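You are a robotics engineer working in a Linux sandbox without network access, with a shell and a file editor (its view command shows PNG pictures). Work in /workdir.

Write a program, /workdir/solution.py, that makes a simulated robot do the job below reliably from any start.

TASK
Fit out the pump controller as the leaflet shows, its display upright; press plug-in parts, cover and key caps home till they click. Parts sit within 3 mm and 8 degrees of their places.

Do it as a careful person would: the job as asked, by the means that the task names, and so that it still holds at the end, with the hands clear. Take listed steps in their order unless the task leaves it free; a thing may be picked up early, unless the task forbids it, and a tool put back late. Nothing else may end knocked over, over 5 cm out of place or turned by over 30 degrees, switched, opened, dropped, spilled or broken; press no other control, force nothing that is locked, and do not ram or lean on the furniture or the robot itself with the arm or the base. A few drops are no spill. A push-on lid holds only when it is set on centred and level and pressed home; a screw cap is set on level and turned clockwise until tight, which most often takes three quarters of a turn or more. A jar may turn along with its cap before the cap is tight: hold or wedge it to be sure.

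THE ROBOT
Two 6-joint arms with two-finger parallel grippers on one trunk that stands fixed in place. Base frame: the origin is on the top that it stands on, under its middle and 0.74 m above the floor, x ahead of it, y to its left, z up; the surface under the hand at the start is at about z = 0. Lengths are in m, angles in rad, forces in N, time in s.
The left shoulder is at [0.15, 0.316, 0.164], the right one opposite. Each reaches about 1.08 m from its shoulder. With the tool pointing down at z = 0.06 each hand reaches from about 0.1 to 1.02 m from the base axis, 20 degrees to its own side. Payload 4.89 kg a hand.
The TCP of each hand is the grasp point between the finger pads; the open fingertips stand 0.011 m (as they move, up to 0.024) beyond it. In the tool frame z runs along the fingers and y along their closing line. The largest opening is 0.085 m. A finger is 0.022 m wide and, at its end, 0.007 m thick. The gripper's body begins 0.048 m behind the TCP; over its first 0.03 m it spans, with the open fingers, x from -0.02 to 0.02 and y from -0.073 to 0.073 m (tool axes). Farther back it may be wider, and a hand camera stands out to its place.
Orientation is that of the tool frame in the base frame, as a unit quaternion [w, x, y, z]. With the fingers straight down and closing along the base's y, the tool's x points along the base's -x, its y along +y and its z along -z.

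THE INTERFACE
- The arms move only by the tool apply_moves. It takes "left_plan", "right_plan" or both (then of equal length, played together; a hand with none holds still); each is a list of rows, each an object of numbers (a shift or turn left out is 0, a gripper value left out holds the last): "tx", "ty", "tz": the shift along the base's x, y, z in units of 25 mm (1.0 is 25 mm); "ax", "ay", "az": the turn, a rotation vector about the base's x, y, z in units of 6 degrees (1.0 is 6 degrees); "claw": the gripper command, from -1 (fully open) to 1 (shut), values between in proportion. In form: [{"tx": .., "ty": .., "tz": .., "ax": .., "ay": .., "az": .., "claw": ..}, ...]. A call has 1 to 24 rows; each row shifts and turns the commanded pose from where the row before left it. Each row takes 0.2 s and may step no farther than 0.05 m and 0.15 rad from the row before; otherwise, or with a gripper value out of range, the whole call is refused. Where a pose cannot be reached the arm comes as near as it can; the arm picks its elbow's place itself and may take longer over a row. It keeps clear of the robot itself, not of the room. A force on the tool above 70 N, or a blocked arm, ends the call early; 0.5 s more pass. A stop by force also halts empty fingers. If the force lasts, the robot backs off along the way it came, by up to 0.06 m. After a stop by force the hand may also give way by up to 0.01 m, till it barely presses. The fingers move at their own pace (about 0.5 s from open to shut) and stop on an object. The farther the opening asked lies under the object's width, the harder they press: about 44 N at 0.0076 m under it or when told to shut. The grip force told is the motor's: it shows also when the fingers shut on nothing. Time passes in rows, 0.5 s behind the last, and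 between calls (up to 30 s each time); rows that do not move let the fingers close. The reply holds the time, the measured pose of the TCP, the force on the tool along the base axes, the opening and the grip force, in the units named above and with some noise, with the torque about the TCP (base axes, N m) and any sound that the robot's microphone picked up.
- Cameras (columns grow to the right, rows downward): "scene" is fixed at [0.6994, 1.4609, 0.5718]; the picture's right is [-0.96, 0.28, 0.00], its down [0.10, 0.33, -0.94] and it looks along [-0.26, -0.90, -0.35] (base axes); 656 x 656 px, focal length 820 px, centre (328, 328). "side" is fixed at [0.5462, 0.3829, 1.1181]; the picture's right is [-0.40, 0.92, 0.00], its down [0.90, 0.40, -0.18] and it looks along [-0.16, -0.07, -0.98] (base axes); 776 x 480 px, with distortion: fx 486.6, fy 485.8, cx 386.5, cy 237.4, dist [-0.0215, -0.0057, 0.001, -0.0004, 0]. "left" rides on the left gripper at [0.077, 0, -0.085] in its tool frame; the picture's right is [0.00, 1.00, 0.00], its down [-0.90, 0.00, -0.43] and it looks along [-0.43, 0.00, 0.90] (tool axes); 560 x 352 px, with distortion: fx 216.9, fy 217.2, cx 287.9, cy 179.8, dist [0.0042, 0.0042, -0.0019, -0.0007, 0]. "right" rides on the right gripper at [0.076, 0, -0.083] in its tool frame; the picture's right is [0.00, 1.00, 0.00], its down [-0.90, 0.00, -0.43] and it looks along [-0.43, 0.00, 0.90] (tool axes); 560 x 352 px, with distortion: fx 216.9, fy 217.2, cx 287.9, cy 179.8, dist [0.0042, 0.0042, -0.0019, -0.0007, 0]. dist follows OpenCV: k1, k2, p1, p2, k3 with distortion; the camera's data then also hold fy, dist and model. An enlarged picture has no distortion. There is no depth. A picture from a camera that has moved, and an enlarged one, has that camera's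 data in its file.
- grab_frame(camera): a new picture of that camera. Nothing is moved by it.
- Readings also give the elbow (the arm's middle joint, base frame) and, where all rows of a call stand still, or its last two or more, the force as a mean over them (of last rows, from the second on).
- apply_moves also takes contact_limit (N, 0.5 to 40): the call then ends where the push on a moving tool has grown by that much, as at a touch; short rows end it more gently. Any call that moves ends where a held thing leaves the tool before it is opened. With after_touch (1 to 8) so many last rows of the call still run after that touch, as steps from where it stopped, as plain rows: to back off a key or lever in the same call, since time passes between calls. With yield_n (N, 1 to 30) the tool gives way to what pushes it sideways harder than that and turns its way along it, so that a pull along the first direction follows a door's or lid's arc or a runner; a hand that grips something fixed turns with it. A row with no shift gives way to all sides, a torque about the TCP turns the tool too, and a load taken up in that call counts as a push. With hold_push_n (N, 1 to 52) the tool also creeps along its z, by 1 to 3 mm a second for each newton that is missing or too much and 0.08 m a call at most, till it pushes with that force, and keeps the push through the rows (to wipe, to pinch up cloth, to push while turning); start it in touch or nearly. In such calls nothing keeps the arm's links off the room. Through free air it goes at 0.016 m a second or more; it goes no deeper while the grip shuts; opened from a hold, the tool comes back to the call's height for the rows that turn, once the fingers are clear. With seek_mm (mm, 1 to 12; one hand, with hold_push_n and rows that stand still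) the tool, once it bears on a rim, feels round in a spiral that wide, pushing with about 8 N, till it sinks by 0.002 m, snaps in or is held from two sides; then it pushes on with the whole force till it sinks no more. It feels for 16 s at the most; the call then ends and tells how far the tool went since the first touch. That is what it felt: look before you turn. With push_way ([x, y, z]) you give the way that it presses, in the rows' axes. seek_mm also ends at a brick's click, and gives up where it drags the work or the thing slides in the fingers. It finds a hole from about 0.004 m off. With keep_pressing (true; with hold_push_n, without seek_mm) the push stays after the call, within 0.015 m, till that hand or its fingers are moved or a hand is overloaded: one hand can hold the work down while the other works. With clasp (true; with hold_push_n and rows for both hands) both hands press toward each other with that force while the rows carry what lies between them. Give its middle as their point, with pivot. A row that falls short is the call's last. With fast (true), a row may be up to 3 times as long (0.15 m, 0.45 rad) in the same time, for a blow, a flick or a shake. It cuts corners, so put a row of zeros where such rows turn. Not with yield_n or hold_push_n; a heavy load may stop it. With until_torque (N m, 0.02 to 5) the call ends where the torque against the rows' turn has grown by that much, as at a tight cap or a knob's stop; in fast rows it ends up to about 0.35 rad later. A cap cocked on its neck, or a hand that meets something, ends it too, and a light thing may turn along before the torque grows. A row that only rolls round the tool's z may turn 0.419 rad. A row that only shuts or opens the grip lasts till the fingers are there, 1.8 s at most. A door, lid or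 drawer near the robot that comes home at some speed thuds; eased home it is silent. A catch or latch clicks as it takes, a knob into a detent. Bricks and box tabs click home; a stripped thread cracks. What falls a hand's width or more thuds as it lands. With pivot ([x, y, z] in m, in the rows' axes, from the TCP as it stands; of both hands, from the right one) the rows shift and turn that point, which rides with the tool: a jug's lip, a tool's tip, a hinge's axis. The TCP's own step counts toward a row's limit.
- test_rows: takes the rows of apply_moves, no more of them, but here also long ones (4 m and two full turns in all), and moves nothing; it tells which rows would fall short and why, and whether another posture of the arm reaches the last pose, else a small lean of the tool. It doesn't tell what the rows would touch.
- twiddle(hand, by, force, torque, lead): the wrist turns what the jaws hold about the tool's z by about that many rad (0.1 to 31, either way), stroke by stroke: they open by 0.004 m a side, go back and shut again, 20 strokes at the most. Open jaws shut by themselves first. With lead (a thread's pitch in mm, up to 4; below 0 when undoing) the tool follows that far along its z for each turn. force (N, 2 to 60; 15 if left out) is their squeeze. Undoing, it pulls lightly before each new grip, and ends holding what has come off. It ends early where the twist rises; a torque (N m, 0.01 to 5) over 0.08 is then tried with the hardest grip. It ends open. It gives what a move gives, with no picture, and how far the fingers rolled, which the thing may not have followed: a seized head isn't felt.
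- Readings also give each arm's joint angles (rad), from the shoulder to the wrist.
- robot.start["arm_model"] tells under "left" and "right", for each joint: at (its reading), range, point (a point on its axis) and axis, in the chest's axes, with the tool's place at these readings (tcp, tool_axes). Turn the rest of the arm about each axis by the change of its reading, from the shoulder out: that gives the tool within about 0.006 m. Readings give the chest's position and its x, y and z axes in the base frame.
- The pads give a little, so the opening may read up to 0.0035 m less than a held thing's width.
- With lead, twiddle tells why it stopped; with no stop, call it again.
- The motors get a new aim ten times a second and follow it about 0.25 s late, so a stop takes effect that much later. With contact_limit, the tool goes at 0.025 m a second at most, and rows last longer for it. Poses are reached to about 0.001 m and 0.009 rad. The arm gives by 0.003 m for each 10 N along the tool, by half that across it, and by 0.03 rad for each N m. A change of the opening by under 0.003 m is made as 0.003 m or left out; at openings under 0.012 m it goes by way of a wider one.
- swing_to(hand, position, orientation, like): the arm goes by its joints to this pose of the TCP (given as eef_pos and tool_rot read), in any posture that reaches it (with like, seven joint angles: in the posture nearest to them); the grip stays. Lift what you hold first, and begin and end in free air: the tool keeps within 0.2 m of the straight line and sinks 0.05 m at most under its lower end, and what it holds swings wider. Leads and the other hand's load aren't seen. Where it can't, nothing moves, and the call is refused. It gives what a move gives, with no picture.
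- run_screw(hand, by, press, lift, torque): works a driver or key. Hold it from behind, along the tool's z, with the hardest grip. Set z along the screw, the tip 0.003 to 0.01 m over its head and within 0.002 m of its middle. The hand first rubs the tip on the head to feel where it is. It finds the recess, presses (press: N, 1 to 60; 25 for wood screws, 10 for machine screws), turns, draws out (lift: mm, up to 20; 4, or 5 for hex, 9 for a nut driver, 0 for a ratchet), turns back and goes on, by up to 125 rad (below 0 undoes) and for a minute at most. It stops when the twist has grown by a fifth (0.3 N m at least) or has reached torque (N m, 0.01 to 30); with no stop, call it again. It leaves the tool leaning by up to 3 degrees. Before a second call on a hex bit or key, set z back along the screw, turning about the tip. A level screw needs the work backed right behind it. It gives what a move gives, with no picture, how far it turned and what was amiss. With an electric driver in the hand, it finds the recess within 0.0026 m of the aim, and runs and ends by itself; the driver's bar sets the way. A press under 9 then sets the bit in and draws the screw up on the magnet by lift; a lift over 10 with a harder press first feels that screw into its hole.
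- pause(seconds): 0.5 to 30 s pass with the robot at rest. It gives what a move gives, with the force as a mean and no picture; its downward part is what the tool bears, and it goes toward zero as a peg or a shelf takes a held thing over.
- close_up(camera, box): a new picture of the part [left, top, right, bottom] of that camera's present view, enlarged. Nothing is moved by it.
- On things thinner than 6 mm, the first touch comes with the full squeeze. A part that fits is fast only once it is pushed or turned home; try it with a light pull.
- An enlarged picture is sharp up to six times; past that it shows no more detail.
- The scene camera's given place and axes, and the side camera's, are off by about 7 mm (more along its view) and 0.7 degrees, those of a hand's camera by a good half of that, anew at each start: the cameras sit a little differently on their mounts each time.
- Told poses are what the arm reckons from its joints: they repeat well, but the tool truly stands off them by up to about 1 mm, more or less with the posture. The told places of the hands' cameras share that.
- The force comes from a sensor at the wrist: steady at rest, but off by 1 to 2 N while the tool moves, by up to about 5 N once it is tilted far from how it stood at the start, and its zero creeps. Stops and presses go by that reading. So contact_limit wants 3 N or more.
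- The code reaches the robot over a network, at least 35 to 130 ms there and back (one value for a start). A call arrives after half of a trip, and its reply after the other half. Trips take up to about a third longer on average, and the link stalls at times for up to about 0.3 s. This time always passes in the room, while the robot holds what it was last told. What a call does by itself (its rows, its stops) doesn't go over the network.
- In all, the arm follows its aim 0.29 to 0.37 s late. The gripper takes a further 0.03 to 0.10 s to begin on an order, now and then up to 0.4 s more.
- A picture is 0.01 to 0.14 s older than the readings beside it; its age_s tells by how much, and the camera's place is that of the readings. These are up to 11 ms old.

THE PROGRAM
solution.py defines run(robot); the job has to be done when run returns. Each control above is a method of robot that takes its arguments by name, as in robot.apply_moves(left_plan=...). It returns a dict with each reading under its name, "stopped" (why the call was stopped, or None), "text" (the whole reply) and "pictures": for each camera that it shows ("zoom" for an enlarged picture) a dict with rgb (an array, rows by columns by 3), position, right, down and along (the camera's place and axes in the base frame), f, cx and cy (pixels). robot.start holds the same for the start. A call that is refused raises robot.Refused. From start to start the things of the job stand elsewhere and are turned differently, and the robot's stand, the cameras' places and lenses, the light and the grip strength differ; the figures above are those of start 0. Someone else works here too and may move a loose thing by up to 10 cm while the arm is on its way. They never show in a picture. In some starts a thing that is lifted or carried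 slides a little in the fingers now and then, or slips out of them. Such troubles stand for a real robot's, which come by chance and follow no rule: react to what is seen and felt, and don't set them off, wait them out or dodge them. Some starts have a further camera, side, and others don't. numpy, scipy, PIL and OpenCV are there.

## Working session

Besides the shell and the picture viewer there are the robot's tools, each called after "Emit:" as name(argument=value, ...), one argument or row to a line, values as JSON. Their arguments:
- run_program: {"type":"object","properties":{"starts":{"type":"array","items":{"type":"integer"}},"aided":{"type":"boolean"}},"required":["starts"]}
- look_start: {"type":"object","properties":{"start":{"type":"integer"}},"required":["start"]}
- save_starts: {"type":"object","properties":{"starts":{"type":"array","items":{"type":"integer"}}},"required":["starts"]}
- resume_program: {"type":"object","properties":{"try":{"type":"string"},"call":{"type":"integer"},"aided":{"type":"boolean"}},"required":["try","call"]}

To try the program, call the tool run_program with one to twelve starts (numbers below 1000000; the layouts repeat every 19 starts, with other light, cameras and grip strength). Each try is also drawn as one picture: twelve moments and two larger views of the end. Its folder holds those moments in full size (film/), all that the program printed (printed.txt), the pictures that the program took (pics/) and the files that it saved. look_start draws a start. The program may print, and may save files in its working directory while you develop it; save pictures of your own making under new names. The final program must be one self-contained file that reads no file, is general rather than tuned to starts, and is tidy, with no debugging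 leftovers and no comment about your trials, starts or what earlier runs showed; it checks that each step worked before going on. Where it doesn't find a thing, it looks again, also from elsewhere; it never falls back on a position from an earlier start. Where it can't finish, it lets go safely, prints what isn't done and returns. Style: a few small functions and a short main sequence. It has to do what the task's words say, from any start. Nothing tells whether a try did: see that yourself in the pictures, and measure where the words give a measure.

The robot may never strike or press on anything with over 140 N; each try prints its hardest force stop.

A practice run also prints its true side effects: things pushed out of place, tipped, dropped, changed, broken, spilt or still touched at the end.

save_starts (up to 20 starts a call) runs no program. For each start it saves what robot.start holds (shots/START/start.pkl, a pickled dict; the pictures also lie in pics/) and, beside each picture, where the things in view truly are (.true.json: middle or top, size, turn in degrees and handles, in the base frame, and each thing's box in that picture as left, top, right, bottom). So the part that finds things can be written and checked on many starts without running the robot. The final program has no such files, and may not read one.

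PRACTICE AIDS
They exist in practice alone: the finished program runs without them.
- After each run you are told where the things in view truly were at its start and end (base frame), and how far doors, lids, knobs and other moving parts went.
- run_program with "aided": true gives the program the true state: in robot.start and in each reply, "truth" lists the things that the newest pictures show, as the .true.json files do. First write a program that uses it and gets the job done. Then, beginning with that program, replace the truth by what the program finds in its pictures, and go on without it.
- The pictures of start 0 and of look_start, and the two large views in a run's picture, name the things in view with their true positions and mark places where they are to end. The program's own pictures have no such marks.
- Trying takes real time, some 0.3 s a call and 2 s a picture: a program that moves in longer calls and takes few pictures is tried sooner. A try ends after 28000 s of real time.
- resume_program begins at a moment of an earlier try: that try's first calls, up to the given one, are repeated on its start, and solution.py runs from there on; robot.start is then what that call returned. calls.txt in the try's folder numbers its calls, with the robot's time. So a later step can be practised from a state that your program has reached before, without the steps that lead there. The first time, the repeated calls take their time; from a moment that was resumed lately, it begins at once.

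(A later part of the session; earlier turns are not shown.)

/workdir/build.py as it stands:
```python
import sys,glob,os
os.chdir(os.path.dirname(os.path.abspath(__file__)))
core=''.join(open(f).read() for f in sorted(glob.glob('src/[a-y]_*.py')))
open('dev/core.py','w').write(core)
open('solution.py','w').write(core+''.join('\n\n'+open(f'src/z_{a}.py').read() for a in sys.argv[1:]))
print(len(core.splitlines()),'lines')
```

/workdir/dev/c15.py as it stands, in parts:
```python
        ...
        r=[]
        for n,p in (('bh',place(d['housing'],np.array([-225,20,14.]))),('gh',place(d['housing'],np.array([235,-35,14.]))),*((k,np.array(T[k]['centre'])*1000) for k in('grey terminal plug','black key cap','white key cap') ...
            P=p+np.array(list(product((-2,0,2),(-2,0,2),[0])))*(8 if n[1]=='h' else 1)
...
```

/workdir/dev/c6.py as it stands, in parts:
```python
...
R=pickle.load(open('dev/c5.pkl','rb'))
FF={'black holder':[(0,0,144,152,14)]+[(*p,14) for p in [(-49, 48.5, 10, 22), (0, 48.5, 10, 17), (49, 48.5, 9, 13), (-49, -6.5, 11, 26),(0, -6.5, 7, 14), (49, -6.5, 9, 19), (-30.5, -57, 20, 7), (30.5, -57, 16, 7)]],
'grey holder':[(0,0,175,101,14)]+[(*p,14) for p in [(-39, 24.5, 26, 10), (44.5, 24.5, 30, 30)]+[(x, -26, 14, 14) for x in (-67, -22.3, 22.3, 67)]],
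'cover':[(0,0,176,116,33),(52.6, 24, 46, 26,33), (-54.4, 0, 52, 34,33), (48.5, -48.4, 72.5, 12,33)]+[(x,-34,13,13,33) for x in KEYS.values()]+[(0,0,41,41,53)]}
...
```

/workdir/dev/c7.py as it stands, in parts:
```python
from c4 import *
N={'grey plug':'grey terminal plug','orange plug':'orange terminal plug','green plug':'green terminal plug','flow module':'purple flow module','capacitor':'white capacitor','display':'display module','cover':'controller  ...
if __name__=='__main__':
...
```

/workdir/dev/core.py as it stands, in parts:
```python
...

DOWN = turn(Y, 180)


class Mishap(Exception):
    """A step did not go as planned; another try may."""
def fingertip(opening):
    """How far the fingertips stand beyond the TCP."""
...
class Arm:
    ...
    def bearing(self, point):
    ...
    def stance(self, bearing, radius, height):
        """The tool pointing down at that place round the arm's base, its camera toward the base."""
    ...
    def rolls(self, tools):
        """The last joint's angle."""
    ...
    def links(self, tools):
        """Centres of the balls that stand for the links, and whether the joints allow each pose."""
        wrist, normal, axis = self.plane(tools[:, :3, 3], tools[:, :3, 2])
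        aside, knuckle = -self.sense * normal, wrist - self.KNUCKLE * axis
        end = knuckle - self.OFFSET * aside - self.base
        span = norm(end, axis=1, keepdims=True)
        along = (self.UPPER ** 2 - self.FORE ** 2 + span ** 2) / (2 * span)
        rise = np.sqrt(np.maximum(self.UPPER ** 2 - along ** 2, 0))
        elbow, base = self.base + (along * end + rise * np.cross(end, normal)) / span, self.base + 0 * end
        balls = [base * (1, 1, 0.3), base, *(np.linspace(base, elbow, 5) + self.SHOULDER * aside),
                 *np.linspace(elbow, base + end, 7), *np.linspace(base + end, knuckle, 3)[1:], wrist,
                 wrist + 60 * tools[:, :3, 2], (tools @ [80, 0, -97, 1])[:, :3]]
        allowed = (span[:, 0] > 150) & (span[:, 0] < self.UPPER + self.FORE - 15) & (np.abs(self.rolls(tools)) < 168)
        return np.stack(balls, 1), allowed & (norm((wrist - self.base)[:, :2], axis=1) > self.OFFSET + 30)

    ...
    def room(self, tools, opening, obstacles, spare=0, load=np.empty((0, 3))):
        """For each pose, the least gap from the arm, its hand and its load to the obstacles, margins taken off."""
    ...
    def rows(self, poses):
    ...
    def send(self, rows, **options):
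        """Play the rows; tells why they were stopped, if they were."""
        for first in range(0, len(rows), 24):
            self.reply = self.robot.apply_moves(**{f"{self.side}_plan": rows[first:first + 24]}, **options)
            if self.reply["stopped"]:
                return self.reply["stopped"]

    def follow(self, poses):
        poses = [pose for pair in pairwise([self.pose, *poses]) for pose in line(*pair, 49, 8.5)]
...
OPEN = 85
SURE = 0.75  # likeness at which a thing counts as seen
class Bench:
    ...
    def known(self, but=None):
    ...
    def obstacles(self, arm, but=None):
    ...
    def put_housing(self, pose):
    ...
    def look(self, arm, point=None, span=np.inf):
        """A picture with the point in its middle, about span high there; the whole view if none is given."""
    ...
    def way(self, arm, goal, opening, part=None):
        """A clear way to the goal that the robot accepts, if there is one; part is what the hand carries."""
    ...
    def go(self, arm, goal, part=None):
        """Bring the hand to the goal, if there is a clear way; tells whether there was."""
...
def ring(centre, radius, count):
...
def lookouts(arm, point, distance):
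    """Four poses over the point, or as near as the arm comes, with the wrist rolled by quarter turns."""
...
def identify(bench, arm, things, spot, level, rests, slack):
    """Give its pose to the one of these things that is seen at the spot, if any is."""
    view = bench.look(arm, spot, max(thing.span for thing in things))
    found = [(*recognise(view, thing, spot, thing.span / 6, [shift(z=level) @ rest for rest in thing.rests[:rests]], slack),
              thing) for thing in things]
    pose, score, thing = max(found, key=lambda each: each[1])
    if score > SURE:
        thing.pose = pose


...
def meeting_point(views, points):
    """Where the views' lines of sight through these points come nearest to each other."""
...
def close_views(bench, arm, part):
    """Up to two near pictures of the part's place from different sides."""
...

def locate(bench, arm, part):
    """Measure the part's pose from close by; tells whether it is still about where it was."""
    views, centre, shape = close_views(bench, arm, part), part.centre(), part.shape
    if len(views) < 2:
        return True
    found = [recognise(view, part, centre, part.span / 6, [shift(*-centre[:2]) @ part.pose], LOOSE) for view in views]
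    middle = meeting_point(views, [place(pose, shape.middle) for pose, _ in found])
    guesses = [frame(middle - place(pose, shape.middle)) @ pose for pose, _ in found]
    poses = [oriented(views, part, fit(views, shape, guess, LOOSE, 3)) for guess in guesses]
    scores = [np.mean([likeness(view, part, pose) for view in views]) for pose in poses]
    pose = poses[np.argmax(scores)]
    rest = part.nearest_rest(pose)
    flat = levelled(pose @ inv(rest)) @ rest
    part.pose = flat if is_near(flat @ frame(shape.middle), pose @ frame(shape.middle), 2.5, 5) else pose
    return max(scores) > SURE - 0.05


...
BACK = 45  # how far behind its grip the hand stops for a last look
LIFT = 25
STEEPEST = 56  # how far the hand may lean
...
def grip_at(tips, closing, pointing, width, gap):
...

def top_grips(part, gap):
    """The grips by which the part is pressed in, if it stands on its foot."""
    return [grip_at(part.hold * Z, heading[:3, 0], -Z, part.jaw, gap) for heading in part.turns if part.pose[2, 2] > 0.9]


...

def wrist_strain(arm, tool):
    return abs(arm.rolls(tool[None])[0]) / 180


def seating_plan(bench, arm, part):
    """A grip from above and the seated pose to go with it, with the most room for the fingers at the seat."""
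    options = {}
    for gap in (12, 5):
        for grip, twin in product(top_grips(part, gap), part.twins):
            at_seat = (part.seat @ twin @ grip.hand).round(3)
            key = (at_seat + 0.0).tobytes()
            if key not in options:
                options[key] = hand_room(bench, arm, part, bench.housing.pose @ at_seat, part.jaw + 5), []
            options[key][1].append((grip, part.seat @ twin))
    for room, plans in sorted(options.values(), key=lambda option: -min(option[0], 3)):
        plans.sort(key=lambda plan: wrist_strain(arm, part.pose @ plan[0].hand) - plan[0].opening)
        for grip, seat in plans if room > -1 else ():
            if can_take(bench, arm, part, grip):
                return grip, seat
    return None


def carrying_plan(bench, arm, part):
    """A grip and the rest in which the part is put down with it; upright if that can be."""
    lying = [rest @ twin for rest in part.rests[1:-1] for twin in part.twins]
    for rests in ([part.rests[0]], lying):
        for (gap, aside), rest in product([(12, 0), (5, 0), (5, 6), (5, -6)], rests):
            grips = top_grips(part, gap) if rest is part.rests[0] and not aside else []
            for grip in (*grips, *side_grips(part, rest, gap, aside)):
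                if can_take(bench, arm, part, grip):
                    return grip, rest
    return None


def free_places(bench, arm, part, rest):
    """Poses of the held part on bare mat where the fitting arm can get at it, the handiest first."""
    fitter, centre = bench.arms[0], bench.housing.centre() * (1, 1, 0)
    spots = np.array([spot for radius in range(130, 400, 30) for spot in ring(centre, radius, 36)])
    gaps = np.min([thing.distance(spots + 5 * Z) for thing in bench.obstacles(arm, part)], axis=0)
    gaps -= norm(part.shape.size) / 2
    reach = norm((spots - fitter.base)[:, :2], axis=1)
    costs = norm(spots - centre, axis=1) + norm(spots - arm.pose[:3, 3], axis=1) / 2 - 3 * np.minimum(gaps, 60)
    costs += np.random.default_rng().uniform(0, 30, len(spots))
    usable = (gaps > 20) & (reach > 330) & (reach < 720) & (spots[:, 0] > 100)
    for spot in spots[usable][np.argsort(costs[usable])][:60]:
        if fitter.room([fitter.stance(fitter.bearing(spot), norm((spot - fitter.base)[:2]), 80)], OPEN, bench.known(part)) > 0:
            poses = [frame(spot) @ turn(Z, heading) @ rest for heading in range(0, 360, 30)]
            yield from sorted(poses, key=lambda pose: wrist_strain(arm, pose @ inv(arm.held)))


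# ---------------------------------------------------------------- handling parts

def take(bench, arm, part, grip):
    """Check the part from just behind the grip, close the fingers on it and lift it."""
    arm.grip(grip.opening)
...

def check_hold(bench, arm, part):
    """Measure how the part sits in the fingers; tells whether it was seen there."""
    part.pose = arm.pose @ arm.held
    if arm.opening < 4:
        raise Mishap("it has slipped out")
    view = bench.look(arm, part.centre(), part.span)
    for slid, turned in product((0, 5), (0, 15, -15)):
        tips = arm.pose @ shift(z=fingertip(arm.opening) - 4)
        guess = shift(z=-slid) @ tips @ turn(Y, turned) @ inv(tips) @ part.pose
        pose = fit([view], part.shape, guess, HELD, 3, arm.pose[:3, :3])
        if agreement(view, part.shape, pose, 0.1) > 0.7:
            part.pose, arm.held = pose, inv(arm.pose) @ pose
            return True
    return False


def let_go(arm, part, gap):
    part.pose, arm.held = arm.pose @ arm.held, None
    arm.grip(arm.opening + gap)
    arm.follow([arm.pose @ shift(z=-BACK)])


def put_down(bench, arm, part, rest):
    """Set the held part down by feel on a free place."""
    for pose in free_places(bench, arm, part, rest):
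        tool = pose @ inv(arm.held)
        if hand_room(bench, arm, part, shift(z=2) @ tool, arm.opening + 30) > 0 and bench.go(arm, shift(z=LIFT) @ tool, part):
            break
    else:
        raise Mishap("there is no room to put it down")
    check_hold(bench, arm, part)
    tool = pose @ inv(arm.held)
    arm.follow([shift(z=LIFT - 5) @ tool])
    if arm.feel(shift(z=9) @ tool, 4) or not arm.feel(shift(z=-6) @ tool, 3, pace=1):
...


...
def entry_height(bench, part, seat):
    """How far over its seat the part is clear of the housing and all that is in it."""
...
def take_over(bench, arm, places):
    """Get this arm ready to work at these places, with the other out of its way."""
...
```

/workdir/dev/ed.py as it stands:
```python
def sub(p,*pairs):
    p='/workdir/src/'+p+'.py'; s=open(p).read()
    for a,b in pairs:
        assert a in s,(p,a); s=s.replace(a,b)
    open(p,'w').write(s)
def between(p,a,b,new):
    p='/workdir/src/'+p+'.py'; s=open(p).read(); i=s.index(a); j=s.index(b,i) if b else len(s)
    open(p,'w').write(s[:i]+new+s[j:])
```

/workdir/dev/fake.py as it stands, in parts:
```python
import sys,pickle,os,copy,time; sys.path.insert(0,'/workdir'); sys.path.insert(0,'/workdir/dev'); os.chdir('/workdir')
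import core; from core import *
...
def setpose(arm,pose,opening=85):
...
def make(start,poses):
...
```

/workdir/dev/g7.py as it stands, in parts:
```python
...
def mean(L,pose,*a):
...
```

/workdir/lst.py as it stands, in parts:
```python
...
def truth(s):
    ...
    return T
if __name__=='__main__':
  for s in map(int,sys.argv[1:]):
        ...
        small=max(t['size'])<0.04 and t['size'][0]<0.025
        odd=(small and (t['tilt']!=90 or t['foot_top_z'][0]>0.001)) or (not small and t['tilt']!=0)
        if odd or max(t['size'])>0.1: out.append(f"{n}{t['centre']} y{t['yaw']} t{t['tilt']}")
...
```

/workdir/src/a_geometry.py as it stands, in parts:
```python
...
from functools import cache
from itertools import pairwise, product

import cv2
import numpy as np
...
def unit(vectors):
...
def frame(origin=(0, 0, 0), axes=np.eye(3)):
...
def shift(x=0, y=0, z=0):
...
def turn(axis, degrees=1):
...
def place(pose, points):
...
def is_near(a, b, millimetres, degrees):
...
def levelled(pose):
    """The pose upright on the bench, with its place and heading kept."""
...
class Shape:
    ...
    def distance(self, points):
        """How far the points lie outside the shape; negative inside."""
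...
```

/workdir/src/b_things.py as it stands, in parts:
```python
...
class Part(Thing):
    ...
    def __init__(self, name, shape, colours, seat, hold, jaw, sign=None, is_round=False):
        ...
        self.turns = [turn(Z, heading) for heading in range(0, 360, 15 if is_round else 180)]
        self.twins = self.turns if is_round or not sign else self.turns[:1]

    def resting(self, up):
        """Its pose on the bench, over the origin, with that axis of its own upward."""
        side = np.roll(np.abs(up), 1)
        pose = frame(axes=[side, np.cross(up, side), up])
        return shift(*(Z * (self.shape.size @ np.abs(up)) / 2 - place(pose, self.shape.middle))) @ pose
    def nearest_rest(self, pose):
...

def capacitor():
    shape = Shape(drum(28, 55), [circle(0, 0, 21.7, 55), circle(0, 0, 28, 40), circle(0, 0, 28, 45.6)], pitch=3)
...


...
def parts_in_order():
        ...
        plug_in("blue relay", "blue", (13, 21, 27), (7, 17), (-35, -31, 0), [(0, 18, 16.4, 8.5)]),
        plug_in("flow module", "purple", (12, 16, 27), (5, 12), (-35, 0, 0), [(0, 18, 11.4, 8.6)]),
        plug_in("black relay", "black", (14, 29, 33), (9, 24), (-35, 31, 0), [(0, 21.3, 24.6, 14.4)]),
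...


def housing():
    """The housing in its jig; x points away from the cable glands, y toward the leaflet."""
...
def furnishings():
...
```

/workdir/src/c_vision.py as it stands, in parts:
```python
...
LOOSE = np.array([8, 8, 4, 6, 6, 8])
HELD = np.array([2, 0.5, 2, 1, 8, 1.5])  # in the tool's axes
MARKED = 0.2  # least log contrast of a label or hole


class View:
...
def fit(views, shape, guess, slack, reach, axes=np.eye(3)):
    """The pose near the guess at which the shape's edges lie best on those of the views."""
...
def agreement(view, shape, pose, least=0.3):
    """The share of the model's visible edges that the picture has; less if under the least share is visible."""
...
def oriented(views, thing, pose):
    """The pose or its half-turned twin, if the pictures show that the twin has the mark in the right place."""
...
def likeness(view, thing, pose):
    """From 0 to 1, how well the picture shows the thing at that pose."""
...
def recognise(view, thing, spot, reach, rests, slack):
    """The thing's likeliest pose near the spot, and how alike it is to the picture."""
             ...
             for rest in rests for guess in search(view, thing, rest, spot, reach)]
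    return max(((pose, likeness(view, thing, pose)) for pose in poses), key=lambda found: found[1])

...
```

```bash
cd /workdir && cat > /tmp/e1.py <<'E'
import sys; sys.path.insert(0,'/workdir/dev')
from ed import *
sub('d_arm',('DOWN = turn(Y, 180)\n','DOWN = turn(Y, 180)\nCAMERA_BODY = np.array([80, 0, -97])  # in the tool\'s frame\n'),
 ('(tools @ [80, 0, -97, 1])[:, :3]]','(tools @ [*CAMERA_BODY, 1])[:, :3]]'),
 ('''            self.reply = self.robot.apply_moves(**{f"{self.side}_plan": rows[first:first + 24]}, **options)
''','''            try:
                self.reply = self.robot.apply_moves(**{f"{self.side}_plan": rows[first:first + 24]}, **options)
            except self.robot.Refused as refusal:
                raise Mishap(str(refusal)) from refusal
'''))
between('e_bench','def locate(',None,'''def triangulate(views, part, rest):
    """The pose that suits all the views best, beginning from that rest, and how well it does."""
    shape = part.shape
    found = [recognise(view, part, part.centre(), part.span / 6, [rest], LOOSE)[0] for view in views]
    middle = meeting_point(views, [place(pose, shape.middle) for pose in found])
    guesses = [frame(middle - place(pose, shape.middle)) @ pose for pose in found]
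    poses = [oriented(views, part, fit(views, shape, guess, LOOSE, 3)) for guess in guesses]
    return max(((pose, np.mean([likeness(view, part, pose) for view in views])) for pose in poses), key=score_of)


def locate(bench, arm, part):
    """Measure the part's pose from close by; tells whether it is still about where it was."""
    views = close_views(bench, arm, part)
    if len(views) < 2:
        return True
    pose, score = triangulate(views, part, shift(*-part.centre()[:2]) @ part.pose)
    if score < 0.9:
        pose, score = max([(pose, score)] + [triangulate(views, part, rest) for rest in part.rests], key=score_of)
    if score < SURE:
        return False
    rest, middle = part.nearest_rest(pose), frame(part.shape.middle)
    flat = levelled(pose @ middle @ inv(rest @ middle) ) @ rest
    part.pose = flat if is_near(flat @ middle, pose @ middle, 2.5, 5) else pose
    return True
'''.replace('levelled(pose @ middle @ inv(rest @ middle) )','levelled(pose @ inv(rest))'))
sub('e_bench',('key=lambda each: each[1])','key=score_of)'))
sub('c_vision',('key=lambda found: found[1])','key=score_of)'),
 ('MARKED = 0.2  # least log contrast of a label or hole\n','MARKED = 0.2  # least log contrast of a label or hole\nscore_of = itemgetter(1)\n'))
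sub('a_geometry',('from itertools import pairwise, product\n','from itertools import pairwise, product\nfrom operator import itemgetter\n'))

between('f_job','def top_grips(','def wrist_strain(','''def top_grips(part, pose, gap):
    """The grips by which the part is pressed in, if it stands on its foot."""
    return [grip_at(part.hold * Z, heading[:3, 0], -Z, part.jaw, gap) for heading in part.turns if pose[2, 2] > 0.9]


def side_grips(part, pose, rest, gap, aside):
    """The grips by which the part can be taken at that pose and put down in that rest, the least leaning first."""
    shape, ups, rests = part.shape, np.array([pose[2, :3], rest[2, :3]]), (part.nearest_rest(pose), rest)
    across = [heading[:3, k] for heading in part.twins for k in (1, 0)] + [Z]
    for lean, closing, side in product((10, 0, -10, 20, -20, 35, -35), across, (1, -1)):
        width = shape.size[0] if len(part.twins) > 2 and closing[2] == 0 else shape.size @ np.abs(closing)
        down = -ups.sum(0) + closing * (ups.sum(0) @ closing)
        if np.abs(ups @ closing).max() > 0.2 or norm(down) < 1 or width + gap > OPEN:
            continue
        pointing = turn(side * closing, lean)[:3, :3] @ unit(down)
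        tips = shape.middle + 5 * pointing + aside * np.cross(closing, pointing)
        for up, each in zip(ups, rests):
            tips = tips + up * max(2 + 11 * norm(np.cross(up, pointing)) - place(each, tips)[2], 0)
        grip = grip_at(tips, side * closing, pointing, width, gap)
        if all(-tool[2, 2] > np.cos(np.radians(STEEPEST)) and place(tool, CAMERA_BODY)[2] > 33 for tool in rests @ grip.hand):
            yield grip


def onward_rests(part, pose):
    """The rests that are a quarter turn nearer to standing on its foot."""
    return part.rests[:1] if pose[2, 2] > -0.7 else part.lying


def hand_room(bench, arm, part, tool, opening):
    """The least gap round the hand at that pose and on its way in along the fingers."""
    tools = [tool @ shift(z=-distance) for distance in np.linspace(0, BACK, 4)] + [shift(z=LIFT) @ tool]
    return arm.room(tools, opening, bench.known(part)).min()


def can_take(bench, arm, part, grip):
    tool = part.pose @ grip.hand
    return (hand_room(bench, arm, part, tool, grip.opening) > 0
            and bench.way(arm, tool @ shift(z=-BACK), grip.opening) is not None)


def is_handy(bench, part, pose):
    """Whether the fitting arm could go on with the part if it lay at that pose."""
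    grips = top_grips(part, pose, 12) or (
        grip for rest in onward_rests(part, pose) for grip in side_grips(part, pose, rest, 12, 0))
    return any(hand_room(bench, bench.arms[0], part, pose @ grip.hand, grip.opening + 10) > 0 for grip in grips)


''')
sub('f_job',('product(top_grips(part, gap), part.twins)','product(top_grips(part, part.pose, gap), part.twins)'))
between('f_job','def carrying_plan(','\n\n# ---------------------------------------------------------------- handling','''def carrying_plan(bench, arm, part):
    """A grip and the rest in which the part is put down with it; nearer to upright if that can be."""
    for rests in (onward_rests(part, part.pose), [part.nearest_rest(part.pose)], part.lying):
        for (gap, aside), rest in product([(12, 0), (5, 0), (5, 6), (5, -6)], rests):
            grips = top_grips(part, part.pose, gap) if rest[2, 2] > 0.9 and not aside else []
            for grip in (*grips, *side_grips(part, part.pose, rest, gap, aside)):
                if can_take(bench, arm, part, grip):
                    return grip, rest
    return None


def free_spots(bench, arm, part):
    """Places on bare mat within the fitting arm's reach, the roomiest and nearest first."""
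    centre = bench.housing.centre() * (1, 1, 0)
    spots = np.array([spot for radius in range(130, 400, 30) for spot in ring(centre, radius, 36)])
    gaps = np.min([thing.distance(spots + 5 * Z) for thing in bench.obstacles(arm, part)], axis=0)
    gaps -= norm(part.shape.size) / 2
    reach = norm((spots - bench.arms[0].base)[:, :2], axis=1)
    costs = norm(spots - centre, axis=1) + norm(spots - arm.pose[:3, 3], axis=1) / 2 - 3 * np.minimum(gaps, 60)
    costs += np.random.default_rng().uniform(0, 30, len(spots))
    usable = (gaps > 20) & (reach > 330) & (reach < 720) & (spots[:, 0] > 100)
    return spots[usable][np.argsort(costs[usable])]


def free_places(bench, arm, part, rest):
    """Poses in that rest at which the held part can be put down and taken further."""
    for spot in free_spots(bench, arm, part):
        poses = [frame(spot) @ turn(Z, heading) @ rest for heading in range(0, 360, 30)]
        for pose in sorted(poses, key=lambda pose: wrist_strain(arm, pose @ inv(arm.held))):
            if hand_room(bench, arm, part, shift(z=2) @ pose @ inv(arm.held), arm.opening + 30) > 0 and is_handy(bench, part, pose):
                yield pose
''')
sub('b_things',('''        self.twins = self.turns if is_round or not sign else self.turns[:1]
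''','''        self.twins = self.turns if is_round or not sign else self.turns[:1]

    @property
    def lying(self):
        return [rest @ twin for rest in self.rests[1:-1] for twin in self.twins]
'''))
between('f_job','def check_hold(','def let_go(','''def check_hold(bench, arm, part):
    """See whether the part has slid in the fingers, and how far; tells whether it was seen there."""
    part.pose = arm.pose @ arm.held
    if arm.opening < 4:
        raise Mishap("it has slipped out")
    view, tips = bench.look(arm, part.centre(), part.span), arm.pose @ shift(z=fingertip(arm.opening) - 4)
    guesses = [(part.pose, HELD / 6, 0.1)] + [(shift(z=-slid) @ tips @ turn(Y, turned) @ inv(tips) @ part.pose, HELD, 0)
                                              for slid, turned in product((0, 5), (0, 15, -15))]
    poses = [(fit([view], part.shape, guess, slack, 3, arm.pose[:3, :3]), bonus) for guess, slack, bonus in guesses]
    pose, score = max(((pose, agreement(view, part.shape, pose, 0.1) + bonus) for pose, bonus in poses), key=score_of)
    if score > 0.7:
        part.pose, arm.held = pose, inv(arm.pose) @ pose
    return score > 0.7


''')
sub('f_job',('''    for pose in free_places(bench, arm, part, rest):
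        tool = pose @ inv(arm.held)
        if hand_room(bench, arm, part, shift(z=2) @ tool, arm.opening + 30) > 0 and bench.go(arm, shift(z=LIFT) @ tool, part):
            break
''','''    for pose in free_places(bench, arm, part, rest):
        if bench.go(arm, shift(z=LIFT) @ pose @ inv(arm.held), part):
            break
'''))
E
python3 /tmp/e1.py && python3 build.py dev
cat > dev/plan.py <<'E'
# offline planning test on the layouts
from fake import *
from lst import truth
N={'grey plug':'grey terminal plug','orange plug':'orange terminal plug','green plug':'green terminal plug','flow module':'purple flow module','capacitor':'white capacitor','display':'display module','cover':'controller cover'}
def layout(s,rng=None):
    T=truth(s); P={}
    hy=-90 if s==2 else -135
    hc=np.array(T['controller housing']['centre'])*1000 if 'controller housing' in T else np.array([412,235,0.]) if s!=2 else np.array([370,-270,0.])
    if 'controller housing' in T: hy=T['controller housing']['yaw']
    H=shift(*hc[:2])@turn(Z,hy)@shift(x=7.5); P['housing']=H
    H0=shift(406.8,230.6)@turn(Z,-135)
    P['black holder']=H@inv(H0)@shift(566.1,389.8)@turn(Z,-135); P['grey holder']=H@inv(H0)@shift(211.9,92.8)@turn(Z,-135)
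    lf=furnishings()[0]
    if 'controller leaflet' in T:
        t=T['controller leaflet']; P['leaflet']=shift(*np.array(t['centre'][:2])*1000)@turn(Z,t['yaw'])@lf.rests[0]
    else: P['leaflet']=H@inv(H0)@shift(662,131)@turn(Z,-133)@lf.rests[0]
    for p in parts_in_order():
        t=T.get(N.get(p.name,p.name))
        if t is None: print('no truth',s,p.name); continue
        c=np.array(t['centre'])*1000
        if t['tilt']<45:
            P[p.name]=shift(*c[:2],max(0,c[2]-p.shape.size[2]/2) if t['foot_top_z'][0]>0.002 else 0)@turn(Z,t['yaw']+(90 if p.name=='display' else 0))
        else:
            hz=t['yaw']+(-90 if 'fuse' in p.name else 180); r=p.rests[1]
            P[p.name]=shift(*c[:2])@turn(Z,hz-np.degrees(np.arctan2(r[1,2],r[0,2])))@r
    return P
def sim(s):
    b=make(s,layout(s)); b.put_housing(b.housing.pose); out=[]; t0=time.process_time()
    core.calibrate=lambda b,a:None
    for part in b.parts:
        if part.pose is None: continue
        steps=''; arm=b.arms[0]; t1=time.process_time()
        try:
            n=0
            for st in (pose @ shift(x=25) for height in (60, 140, 260) for pose in lookouts(arm, part.centre(), height)):
                if n<2 and b.go(arm,st): n+=1
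            if n<2: steps+=f'v{n}'
            for k in range(5):
                arm=b.arms[0]; plan=seating_plan(b,arm,part)
                if plan:
                    g,seat=plan; setpose(arm,shift(z=LIFT)@part.pose@g.hand,g.width); arm.held=inv(g.hand)
                    if not b.go(arm,shift(z=entry_height(b,part,seat)+14)@b.housing.pose@seat@g.hand,part): raise Mishap('no way to seat')
                    setpose(arm,b.housing.pose@seat@g.hand@shift(z=-BACK),g.width+5); arm.held=None; part.is_fitted=True; b.put_housing(b.housing.pose); steps+='S'; break
                plan=carrying_plan(b,arm,part)
                if not plan:
                    arm=b.arms[1]; take_over(b,arm,[part.centre(),b.housing.centre()]); plan=carrying_plan(b,arm,part); steps+='h'
                if not plan: raise Mishap('no grip')
                g,rest=plan; setpose(arm,shift(z=LIFT)@part.pose@g.hand,g.width); arm.held=inv(g.hand)
                for pose in free_places(b,arm,part,rest):
                    if b.go(arm,shift(z=LIFT)@pose@g.hand,part): break
                else: raise Mishap('no place')
                part.pose=pose; setpose(arm,pose@g.hand@shift(z=-BACK),g.width+12); arm.held=None
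                steps+=('U' if rest[2,2]>.9 else 'L')+('' if g.opening-g.width>6 else "'")
                if arm is not b.arms[0]: take_over(b,b.arms[0],ring(b.housing.centre(),350,12))
            else: raise Mishap('loop')
        except Mishap as e:
            steps+=f'!{e} {part.name}@{part.centre().round()}'; part.is_fitted=True; b.put_housing(b.housing.pose)
            for a in b.arms: a.held=None; setpose(a,a.stance(a.bearing(a.pose[:3,3]),360,400))
            take_over(b,b.arms[0],ring(b.housing.centre(),350,12))
        dt=time.process_time()-t1
        out.append(steps+(f'({dt:.0f}s)' if dt>4 else ''))
    print(s,' '.join(out),f'{time.process_time()-t0:.0f}s',flush=True)
if __name__=='__main__':
    for s in map(int,sys.argv[1:]): sim(s)
E
cd dev; (OMP_NUM_THREADS=1 timeout 550 python3 plan.py 0 1 2 3 4 5 6 7 8 9 > /tmp/pa.txt 2>&1 & OMP_NUM_THREADS=1 timeout 550 python3 plan.py 10 11 12 13 14 15 16 17 18 > /tmp/pb.txt 2>&1; wait); cat /tmp/pa.txt /tmp/pb.txt
```

```text
1310 lines
0 LUS LUS LUS LUS LUS LUS US US US(7s) US S LUS L'US L'US(21s) LUS 41s
1 LUS LU'S LUS US US LUS US LUS S S S LUS S LUS US 12s
10 LLUS LUS LUS US US US US LUS S S S LUS US US LUS 10s
11 LUS US US US US US U'S US S S S LUS LUS US LUS 9s
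12 LUS US US LUS LUS US US US S S S v0US LUS LUS US 9s
13 US US US US LUS LUS US US US(9s) S S !no place black key cap@[ 122. -127.    6.](448s) v0h!no grip white key cap@[-23.  71.   6.](19s) LUS LUS 484s
```

```bash
cd /workdir/dev && cat > p2.py <<'E'
from plan import *
b=make(13,layout(13)); b.put_housing(b.housing.pose); arm=b.arms[0]; part=b.parts[12]
print(part.name,part.pose[:3,3],part.pose[:3,2], b.arms[1].pose[:3,3])
for rest in (part.rests[0],part.nearest_rest(part.pose)):
  for g in side_grips(part,part.pose,rest,5,0):
    t=part.pose@g.hand; print(t[:3,2].round(2).tolist(),t[:3,0].round(2).tolist(),g.width,why(b,arm,t,g.opening,part),hand_room(b,arm,part,t,g.opening).round(1),arm.rolls(t[None]).round())
  print()
for s in range(19):
    P=layout(s); print(s,[(n,p[:2,3].round().astype(int).tolist()) for n,p in P.items() if norm(p[:2,3])<170 or norm(p[:2,3]-[60,420])<230 or norm(p[:2,3]-[60,-420])<230])
E
python3 p2.py; ls ../runs/006_start0/pics | head -40
```

```text
white key cap [-14.5  80.8   6. ] [-0.7 -0.8  0. ] [-173.4 -653.1  400. ]
[0.38, 0.43, -0.82] [-0.54, -0.62, -0.57] 12.0 ({'mast': -37.3}, np.float64(1.1)) -54.8 [-150.]
[0.54, 0.62, -0.57] [0.38, 0.43, 0.82] 12.0 ({'mast': -59.3}, np.float64(1.0)) -62.2 [19.]
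[0.38, 0.43, -0.82] [-0.54, -0.62, -0.57] 12.0 ({'mast': -37.3}, np.float64(1.1)) -54.8 [-150.]
[0.54, 0.62, -0.57] [0.38, 0.43, 0.82] 12.0 ({'mast': -59.3}, np.float64(1.0)) -62.2 [19.]
[0.54, 0.62, -0.57] [0.38, 0.43, 0.82] 12.0 ({'mast': -59.3}, np.float64(1.0)) -62.2 [19.]
[0.38, 0.43, -0.82] [-0.54, -0.62, -0.57] 12.0 ({'mast': -37.3}, np.float64(1.1)) -54.8 [-150.]
[0.54, 0.62, -0.57] [0.38, 0.43, 0.82] 12.0 ({'mast': -59.3}, np.float64(1.0)) -62.2 [19.]
[0.38, 0.43, -0.82] [-0.54, -0.62, -0.57] 12.0 ({'mast': -37.3}, np.float64(1.1)) -54.8 [-150.]
[0.46, 0.53, -0.71] [-0.46, -0.53, -0.71] 12.0 ({'mast': -48.5}, np.float64(1.0)) -57.9 [-155.]
[0.46, 0.53, -0.71] [0.46, 0.53, 0.71] 12.0 ({'mast': -48.5}, np.float64(1.0)) -57.9 [25.]
[0.46, 0.53, -0.71] [-0.46, -0.53, -0.71] 12.0 ({'mast': -48.5}, np.float64(1.0)) -57.9 [-155.]
[0.46, 0.53, -0.71] [0.46, 0.53, 0.71] 12.0 ({'mast': -48.5}, np.float64(1.0)) -57.9 [25.]
[0.46, 0.53, -0.71] [0.46, 0.53, 0.71] 12.0 ({'mast': -48.5}, np.float64(1.0)) -57.9 [25.]
[0.46, 0.53, -0.71] [-0.46, -0.53, -0.71] 12.0 ({'mast': -48.5}, np.float64(1.0)) -57.9 [-155.]
[0.46, 0.53, -0.71] [0.46, 0.53, 0.71] 12.0 ({'mast': -48.5}, np.float64(1.0)) -57.9 [25.]
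[0.46, 0.53, -0.71] [-0.46, -0.53, -0.71] 12.0 ({'mast': -48.5}, np.float64(1.0)) -57.9 [-155.]

[-0.11, -0.13, -0.98] [-0.65, -0.74, 0.17] 12.0 ({'mast': -23.1}, np.float64(1.1)) -23.1 [-124.]
[0.11, 0.13, -0.98] [0.65, 0.74, 0.17] 12.0 ({'mast': -37.3}, np.float64(1.1)) -43.2 [44.]
[-0.11, -0.13, -0.98] [-0.65, -0.74, 0.17] 12.0 ({'mast': -23.1}, np.float64(1.1)) -23.1 [-124.]
[0.11, 0.13, -0.98] [0.65, 0.74, 0.17] 12.0 ({'mast': -37.3}, np.float64(1.1)) -43.2 [44.]
[0.11, 0.13, -0.98] [0.65, 0.74, 0.17] 12.0 ({'mast': -37.3}, np.float64(1.1)) -43.2 [44.]
[-0.11, -0.13, -0.98] [-0.65, -0.74, 0.17] 12.0 ({'mast': -23.1}, np.float64(1.1)) -23.1 [-124.]
[0.11, 0.13, -0.98] [0.65, 0.74, 0.17] 12.0 ({'mast': -37.3}, np.float64(1.1)) -43.2 [44.]
[-0.11, -0.13, -0.98] [-0.65, -0.74, 0.17] 12.0 ({'mast': -23.1}, np.float64(1.1)) -23.1 [-124.]
[0.13, -0.11, -0.98] [0.74, -0.65, 0.17] 26.0 ({'mast': -18.2}, np.float64(1.4)) -18.3 [134.]
[-0.13, 0.11, -0.98] [-0.74, 0.65, 0.17] 26.0 ({'mast': -27.5}, np.float64(1.4)) -27.9 [-35.]
[0.0, 0.0, -1.0] [-0.66, -0.75, 0.0] 12.0 ({'mast': -25.2}, np.float64(1.1)) -25.2 [-130.]
[0.0, 0.0, -1.0] [0.66, 0.75, 0.0] 12.0 ({'mast': -25.2}, np.float64(1.1)) -25.2 [50.]
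[-0.0, 0.0, -1.0] [-0.66, -0.75, 0.0] 12.0 ({'mast': -25.2}, np.float64(1.1)) -25.2 [-130.]
[-0.0, 0.0, -1.0] [0.66, 0.75, 0.0] 12.0 ({'mast': -25.2}, np.float64(1.1)) -25.2 [50.]
[-0.0, 0.0, -1.0] [0.66, 0.75, 0.0] 12.0 ({'mast': -25.2}, np.float64(1.1)) -25.2 [50.]
[-0.0, 0.0, -1.0] [-0.66, -0.75, 0.0] 12.0 ({'mast': -25.2}, np.float64(1.1)) -25.2 [-130.]
[-0.0, 0.0, -1.0] [0.66, 0.75, 0.0] 12.0 ({'mast': -25.2}, np.float64(1.1)) -25.2 [50.]
[-0.0, 0.0, -1.0] [-0.66, -0.75, 0.0] 12.0 ({'mast': -25.2}, np.float64(1.1)) -25.2 [-130.]
[0.0, 0.0, -1.0] [0.75, -0.66, 0.0] 26.0 ({'mast': -27.8}, np.float64(1.4)) -27.8 [140.]
[0.0, 0.0, -1.0] [-0.75, 0.66, 0.0] 26.0 ({'mast': -27.8}, np.float64(1.4)) -27.8 [-40.]
[0.11, 0.13, -0.98] [-0.65, -0.74, -0.17] 12.0 ({'mast': -37.3}, np.float64(1.1)) -43.2 [-136.]
[-0.11, -0.13, -0.98] [0.65, 0.74, -0.17] 12.0 ({'mast': -15.5}, np.float64(1.1)) -15.6 [56.]
[0.11, 0.13, -0.98] [-0.65, -0.74, -0.17] 12.0 ({'mast': -37.3}, np.float64(1.1)) -43.2 [-136.]
[-0.11, -0.13, -0.98] [0.65, 0.74, -0.17] 12.0 ({'mast': -15.5}, np.float64(1.1)) -15.6 [56.]
[-0.11, -0.13, -0.98] [0.65, 0.74, -0.17] 12.0 ({'mast': -15.5}, np.float64(1.1)) -15.6 [56.]
[0.11, 0.13, -0.98] [-0.65, -0.74, -0.17] 12.0 ({'mast': -37.3}, np.float64(1.1)) -43.2 [-136.]
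[-0.11, -0.13, -0.98] [0.65, 0.74, -0.17] 12.0 ({'mast': -15.5}, np.float64(1.1)) -15.6 [56.]
[0.11, 0.13, -0.98] [-0.65, -0.74, -0.17] 12.0 ({'mast': -37.3}, np.float64(1.1)) -43.2 [-136.]
[-0.13, 0.11, -0.98] [0.74, -0.65, -0.17] 26.0 ({'mast': -27.8}, np.float64(1.4)) -27.9 [145.]
[0.13, -0.11, -0.98] [-0.74, 0.65, -0.17] 26.0 ({'mast': -18.2}, np.float64(1.4)) -18.3 [-46.]
[-0.22, -0.26, -0.94] [-0.62, -0.71, 0.34] 12.0 ({'mast': -8.6}, np.float64(1.1)) -9.0 [-117.]
[0.22, 0.26, -0.94] [0.62, 0.71, 0.34] 12.0 ({'mast': -47.7}, np.float64(1.1)) -47.7 [38.]
[-0.22, -0.26, -0.94] [-0.62, -0.71, 0.34] 12.0 ({'mast': -8.6}, np.float64(1.1)) -9.0 [-117.]
[0.22, 0.26, -0.94] [0.62, 0.71, 0.34] 12.0 ({'mast': -47.7}, np.float64(1.1)) -47.7 [38.]
[0.22, 0.26, -0.94] [0.62, 0.71, 0.34] 12.0 ({'mast': -47.7}, np.float64(1.1)) -47.7 [38.]
[-0.22, -0.26, -0.94] [-0.62, -0.71, 0.34] 12.0 ({'mast': -8.6}, np.float64(1.1)) -9.0 [-117.]
[0.22, 0.26, -0.94] [0.62, 0.71, 0.34] 12.0 ({'mast': -47.7}, np.float64(1.1)) -47.7 [38.]
[-0.22, -0.26, -0.94] [-0.62, -0.71, 0.34] 12.0 ({'mast': -8.6}, np.float64(1.1)) -9.0 [-117.]
[0.26, -0.22, -0.94] [0.71, -0.62, 0.34] 26.0 ({'mast': -9.8}, np.float64(1.4)) -11.6 [130.]
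[-0.26, 0.22, -0.94] [-0.71, 0.62, 0.34] 26.0 ({'mast': -30.3}, np.float64(1.4)) -30.3 [-30.]
[0.22, 0.26, -0.94] [-0.62, -0.71, -0.34] 12.0 ({'mast': -47.7}, np.float64(1.1)) -47.7 [-142.]
[-0.22, -0.26, -0.94] [0.62, 0.71, -0.34] 12.0 ({'mast': -8.6}, np.float64(1.1)) -9.0 [63.]
[0.22, 0.26, -0.94] [-0.62, -0.71, -0.34] 12.0 ({'mast': -47.7}, np.float64(1.1)) -47.7 [-142.]
[-0.22, -0.26, -0.94] [0.62, 0.71, -0.34] 12.0 ({'mast': -8.6}, np.float64(1.1)) -9.0 [63.]
[-0.22, -0.26, -0.94] [0.62, 0.71, -0.34] 12.0 ({'mast': -8.6}, np.float64(1.1)) -9.0 [63.]
[0.22, 0.26, -0.94] [-0.62, -0.71, -0.34] 12.0 ({'mast': -47.7}, np.float64(1.1)) -47.7 [-142.]
[-0.22, -0.26, -0.94] [0.62, 0.71, -0.34] 12.0 ({'mast': -8.6}, np.float64(1.1)) -9.0 [63.]
[0.22, 0.26, -0.94] [-0.62, -0.71, -0.34] 12.0 ({'mast': -47.7}, np.float64(1.1)) -47.7 [-142.]
[-0.26, 0.22, -0.94] [0.71, -0.62, -0.34] 26.0 ({'mast': -38.3}, np.float64(1.4)) -38.3 [150.]
[0.26, -0.22, -0.94] [-0.71, 0.62, -0.34] 26.0 ({'mast': -9.8}, np.float64(1.4)) -11.6 [-50.]
[-0.38, -0.43, -0.82] [-0.54, -0.62, 0.57] 12.0 ({}, np.float64(-inf)) -inf [-103.]
[0.38, 0.43, -0.82] [0.54, 0.62, 0.57] 12.0 ({'mast': -36.6}, np.float64(1.1)) -55.3 [30.]
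[-0.38, -0.43, -0.82] [-0.54, -0.62, 0.57] 12.0 ({}, np.float64(-inf)) -inf [-103.]
[0.38, 0.43, -0.82] [0.54, 0.62, 0.57] 12.0 ({'mast': -36.6}, np.float64(1.1)) -55.3 [30.]
[0.38, 0.43, -0.82] [0.54, 0.62, 0.57] 12.0 ({'mast': -36.6}, np.float64(1.1)) -55.3 [30.]
[-0.38, -0.43, -0.82] [-0.54, -0.62, 0.57] 12.0 ({}, np.float64(-inf)) -inf [-103.]
[0.38, 0.43, -0.82] [0.54, 0.62, 0.57] 12.0 ({'mast': -36.6}, np.float64(1.1)) -55.3 [30.]
[-0.38, -0.43, -0.82] [-0.54, -0.62, 0.57] 12.0 ({}, np.float64(-inf)) -inf [-103.]
[0.43, -0.38, -0.82] [0.62, -0.54, 0.57] 26.0 ({'mast': -1.6}, np.float64(1.3)) -1.6 [123.]
[-0.43, 0.38, -0.82] [-0.62, 0.54, 0.57] 26.0 ({'mast': -32.4, 'capacitor': -9.1}, np.float64(1.3)) -32.4 [-23.]
[0.38, 0.43, -0.82] [-0.54, -0.62, -0.57] 12.0 ({'mast': -36.6}, np.float64(1.1)) -55.3 [-150.]
[-0.38, -0.43, -0.82] [0.54, 0.62, -0.57] 12.0 ({}, np.float64(-inf)) -inf [77.]
[0.38, 0.43, -0.82] [-0.54, -0.62, -0.57] 12.0 ({'mast': -36.6}, np.float64(1.1)) -55.3 [-150.]
[-0.38, -0.43, -0.82] [0.54, 0.62, -0.57] 12.0 ({}, np.float64(-inf)) -inf [77.]
[-0.38, -0.43, -0.82] [0.54, 0.62, -0.57] 12.0 ({}, np.float64(-inf)) -inf [77.]
[0.38, 0.43, -0.82] [-0.54, -0.62, -0.57] 12.0 ({'mast': -36.6}, np.float64(1.1)) -55.3 [-150.]
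[-0.38, -0.43, -0.82] [0.54, 0.62, -0.57] 12.0 ({}, np.float64(-inf)) -inf [77.]
[0.38, 0.43, -0.82] [-0.54, -0.62, -0.57] 12.0 ({'mast': -36.6}, np.float64(1.1)) -55.3 [-150.]
[-0.43, 0.38, -0.82] [0.62, -0.54, -0.57] 26.0 ({'mast': -32.4, 'capacitor': -9.1}, np.float64(1.3)) -32.4 [157.]
[0.43, -0.38, -0.82] [-0.62, 0.54, -0.57] 26.0 ({'mast': -1.6}, np.float64(1.3)) -1.6 [-57.]

0 [('capacitor', [253, 381]), ('display', [179, 245]), ('yellow key cap', [130, -71])]
1 [('grey plug', [210, 268]), ('blue relay', [268, 365]), ('black key cap', [113, 285]), ('red key cap', [144, 267])]
2 [('capacitor', [172, -304]), ('black key cap', [236, -416]), ('white key cap', [260, -329]), ('yellow key cap', [208, -348])]
3 [('black relay', [269, 363]), ('capacitor', [55, 152])]
4 [('display', [154, 254])]
5 [('red key cap', [130, 203])]
6 [('green plug', [255, 398]), ('yellow key cap', [169, 317]), ('red key cap', [126, -5])]
7 [('black key cap', [105, 209])]
8 [('black key cap', [136, -19]), ('red key cap', [82, 48])]
9 [('capacitor', [113, 253])]
10 []
11 [('white key cap', [163, 269])]
12 [('black relay', [223, 331]), ('black key cap', [134, -23]), ('white key cap', [118, 32])]
13 [('red fuse', [194, 336]), ('capacitor', [71, 89]), ('white key cap', [-14, 81]), ('red key cap', [186, 265])]
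14 [('display', [88, -39]), ('white key cap', [42, 147]), ('yellow key cap', [228, 364])]
15 [('yellow fuse', [244, 364])]
16 [('white key cap', [80, 129])]
17 [('capacitor', [229, 284]), ('black key cap', [91, 273]), ('red key cap', [242, 382])]
18 [('orange plug', [253, 318]), ('yellow key cap', [165, 230]), ('red key cap', [77, 66])]
000_left.json
000_left.png
000_right.json
000_right.png
000_scene.json
000_scene.png
000_side.json
000_side.png
003_zoom.json
003_zoom.png
004_zoom.json
004_zoom.png
008_zoom.json
008_zoom.png
009_zoom.json
009_zoom.png
013_zoom.json
013_zoom.png
014_zoom.json
014_zoom.png
017_zoom.json
017_zoom.png
018_zoom.json
018_zoom.png
022_zoom.json
022_zoom.png
023_zoom.json
023_zoom.png
027_zoom.json
027_zoom.png
028_zoom.json
028_zoom.png
033_zoom.json
033_zoom.png
036_zoom.json
036_zoom.png
038_zoom.json
038_zoom.png
041_zoom.json
041_zoom.png
```

Emit:
look_start(
  start=13,
)

```text
t: 0.0
left_eef_pos: [0.5057, 0.5844, 0.2858]
left_tool_rot: [0.0, 0.0, 1.0, 0.0]
left_ft_force: [0.0, 0.0, 0.0]
left_moment: [0.0, 0.0, 0.0]
left_width: 0.0853
left_grasp_force: 0.1
left_joint angles: [-0.639, -0.075, 0.0, 1.798, 1.724, 1.571, -0.639]
left_elbow: [0.039, 0.396, 0.5882]
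right_eef_pos: [0.4686, 0.0772, 0.2586]
right_tool_rot: [0.0, 0.0, 1.0, 0.0]
right_ft_force: [0.0, 0.0, 0.0]
right_moment: [0.0, 0.0, 0.0]
right_width: 0.0853
right_grasp_force: 0.1
right_joint angles: [0.674, 0.342, 0.0, 1.393, 1.735, 1.571, 0.674]
right_elbow: [0.1669, -0.326, 0.564]
chest position: [-0.0001, 0.0002, 0.1639]
chest axes: [[1.0, 0.0002, 0.0], [-0.0002, 1.0, 0.0], [0.0, 0.0, 1.0]]
pictures: runs/013_start13/pics/000_scene.png, runs/013_start13/pics/000_right.png, runs/013_start13/pics/000_left.png, runs/013_start13/pics/000_side.png
```

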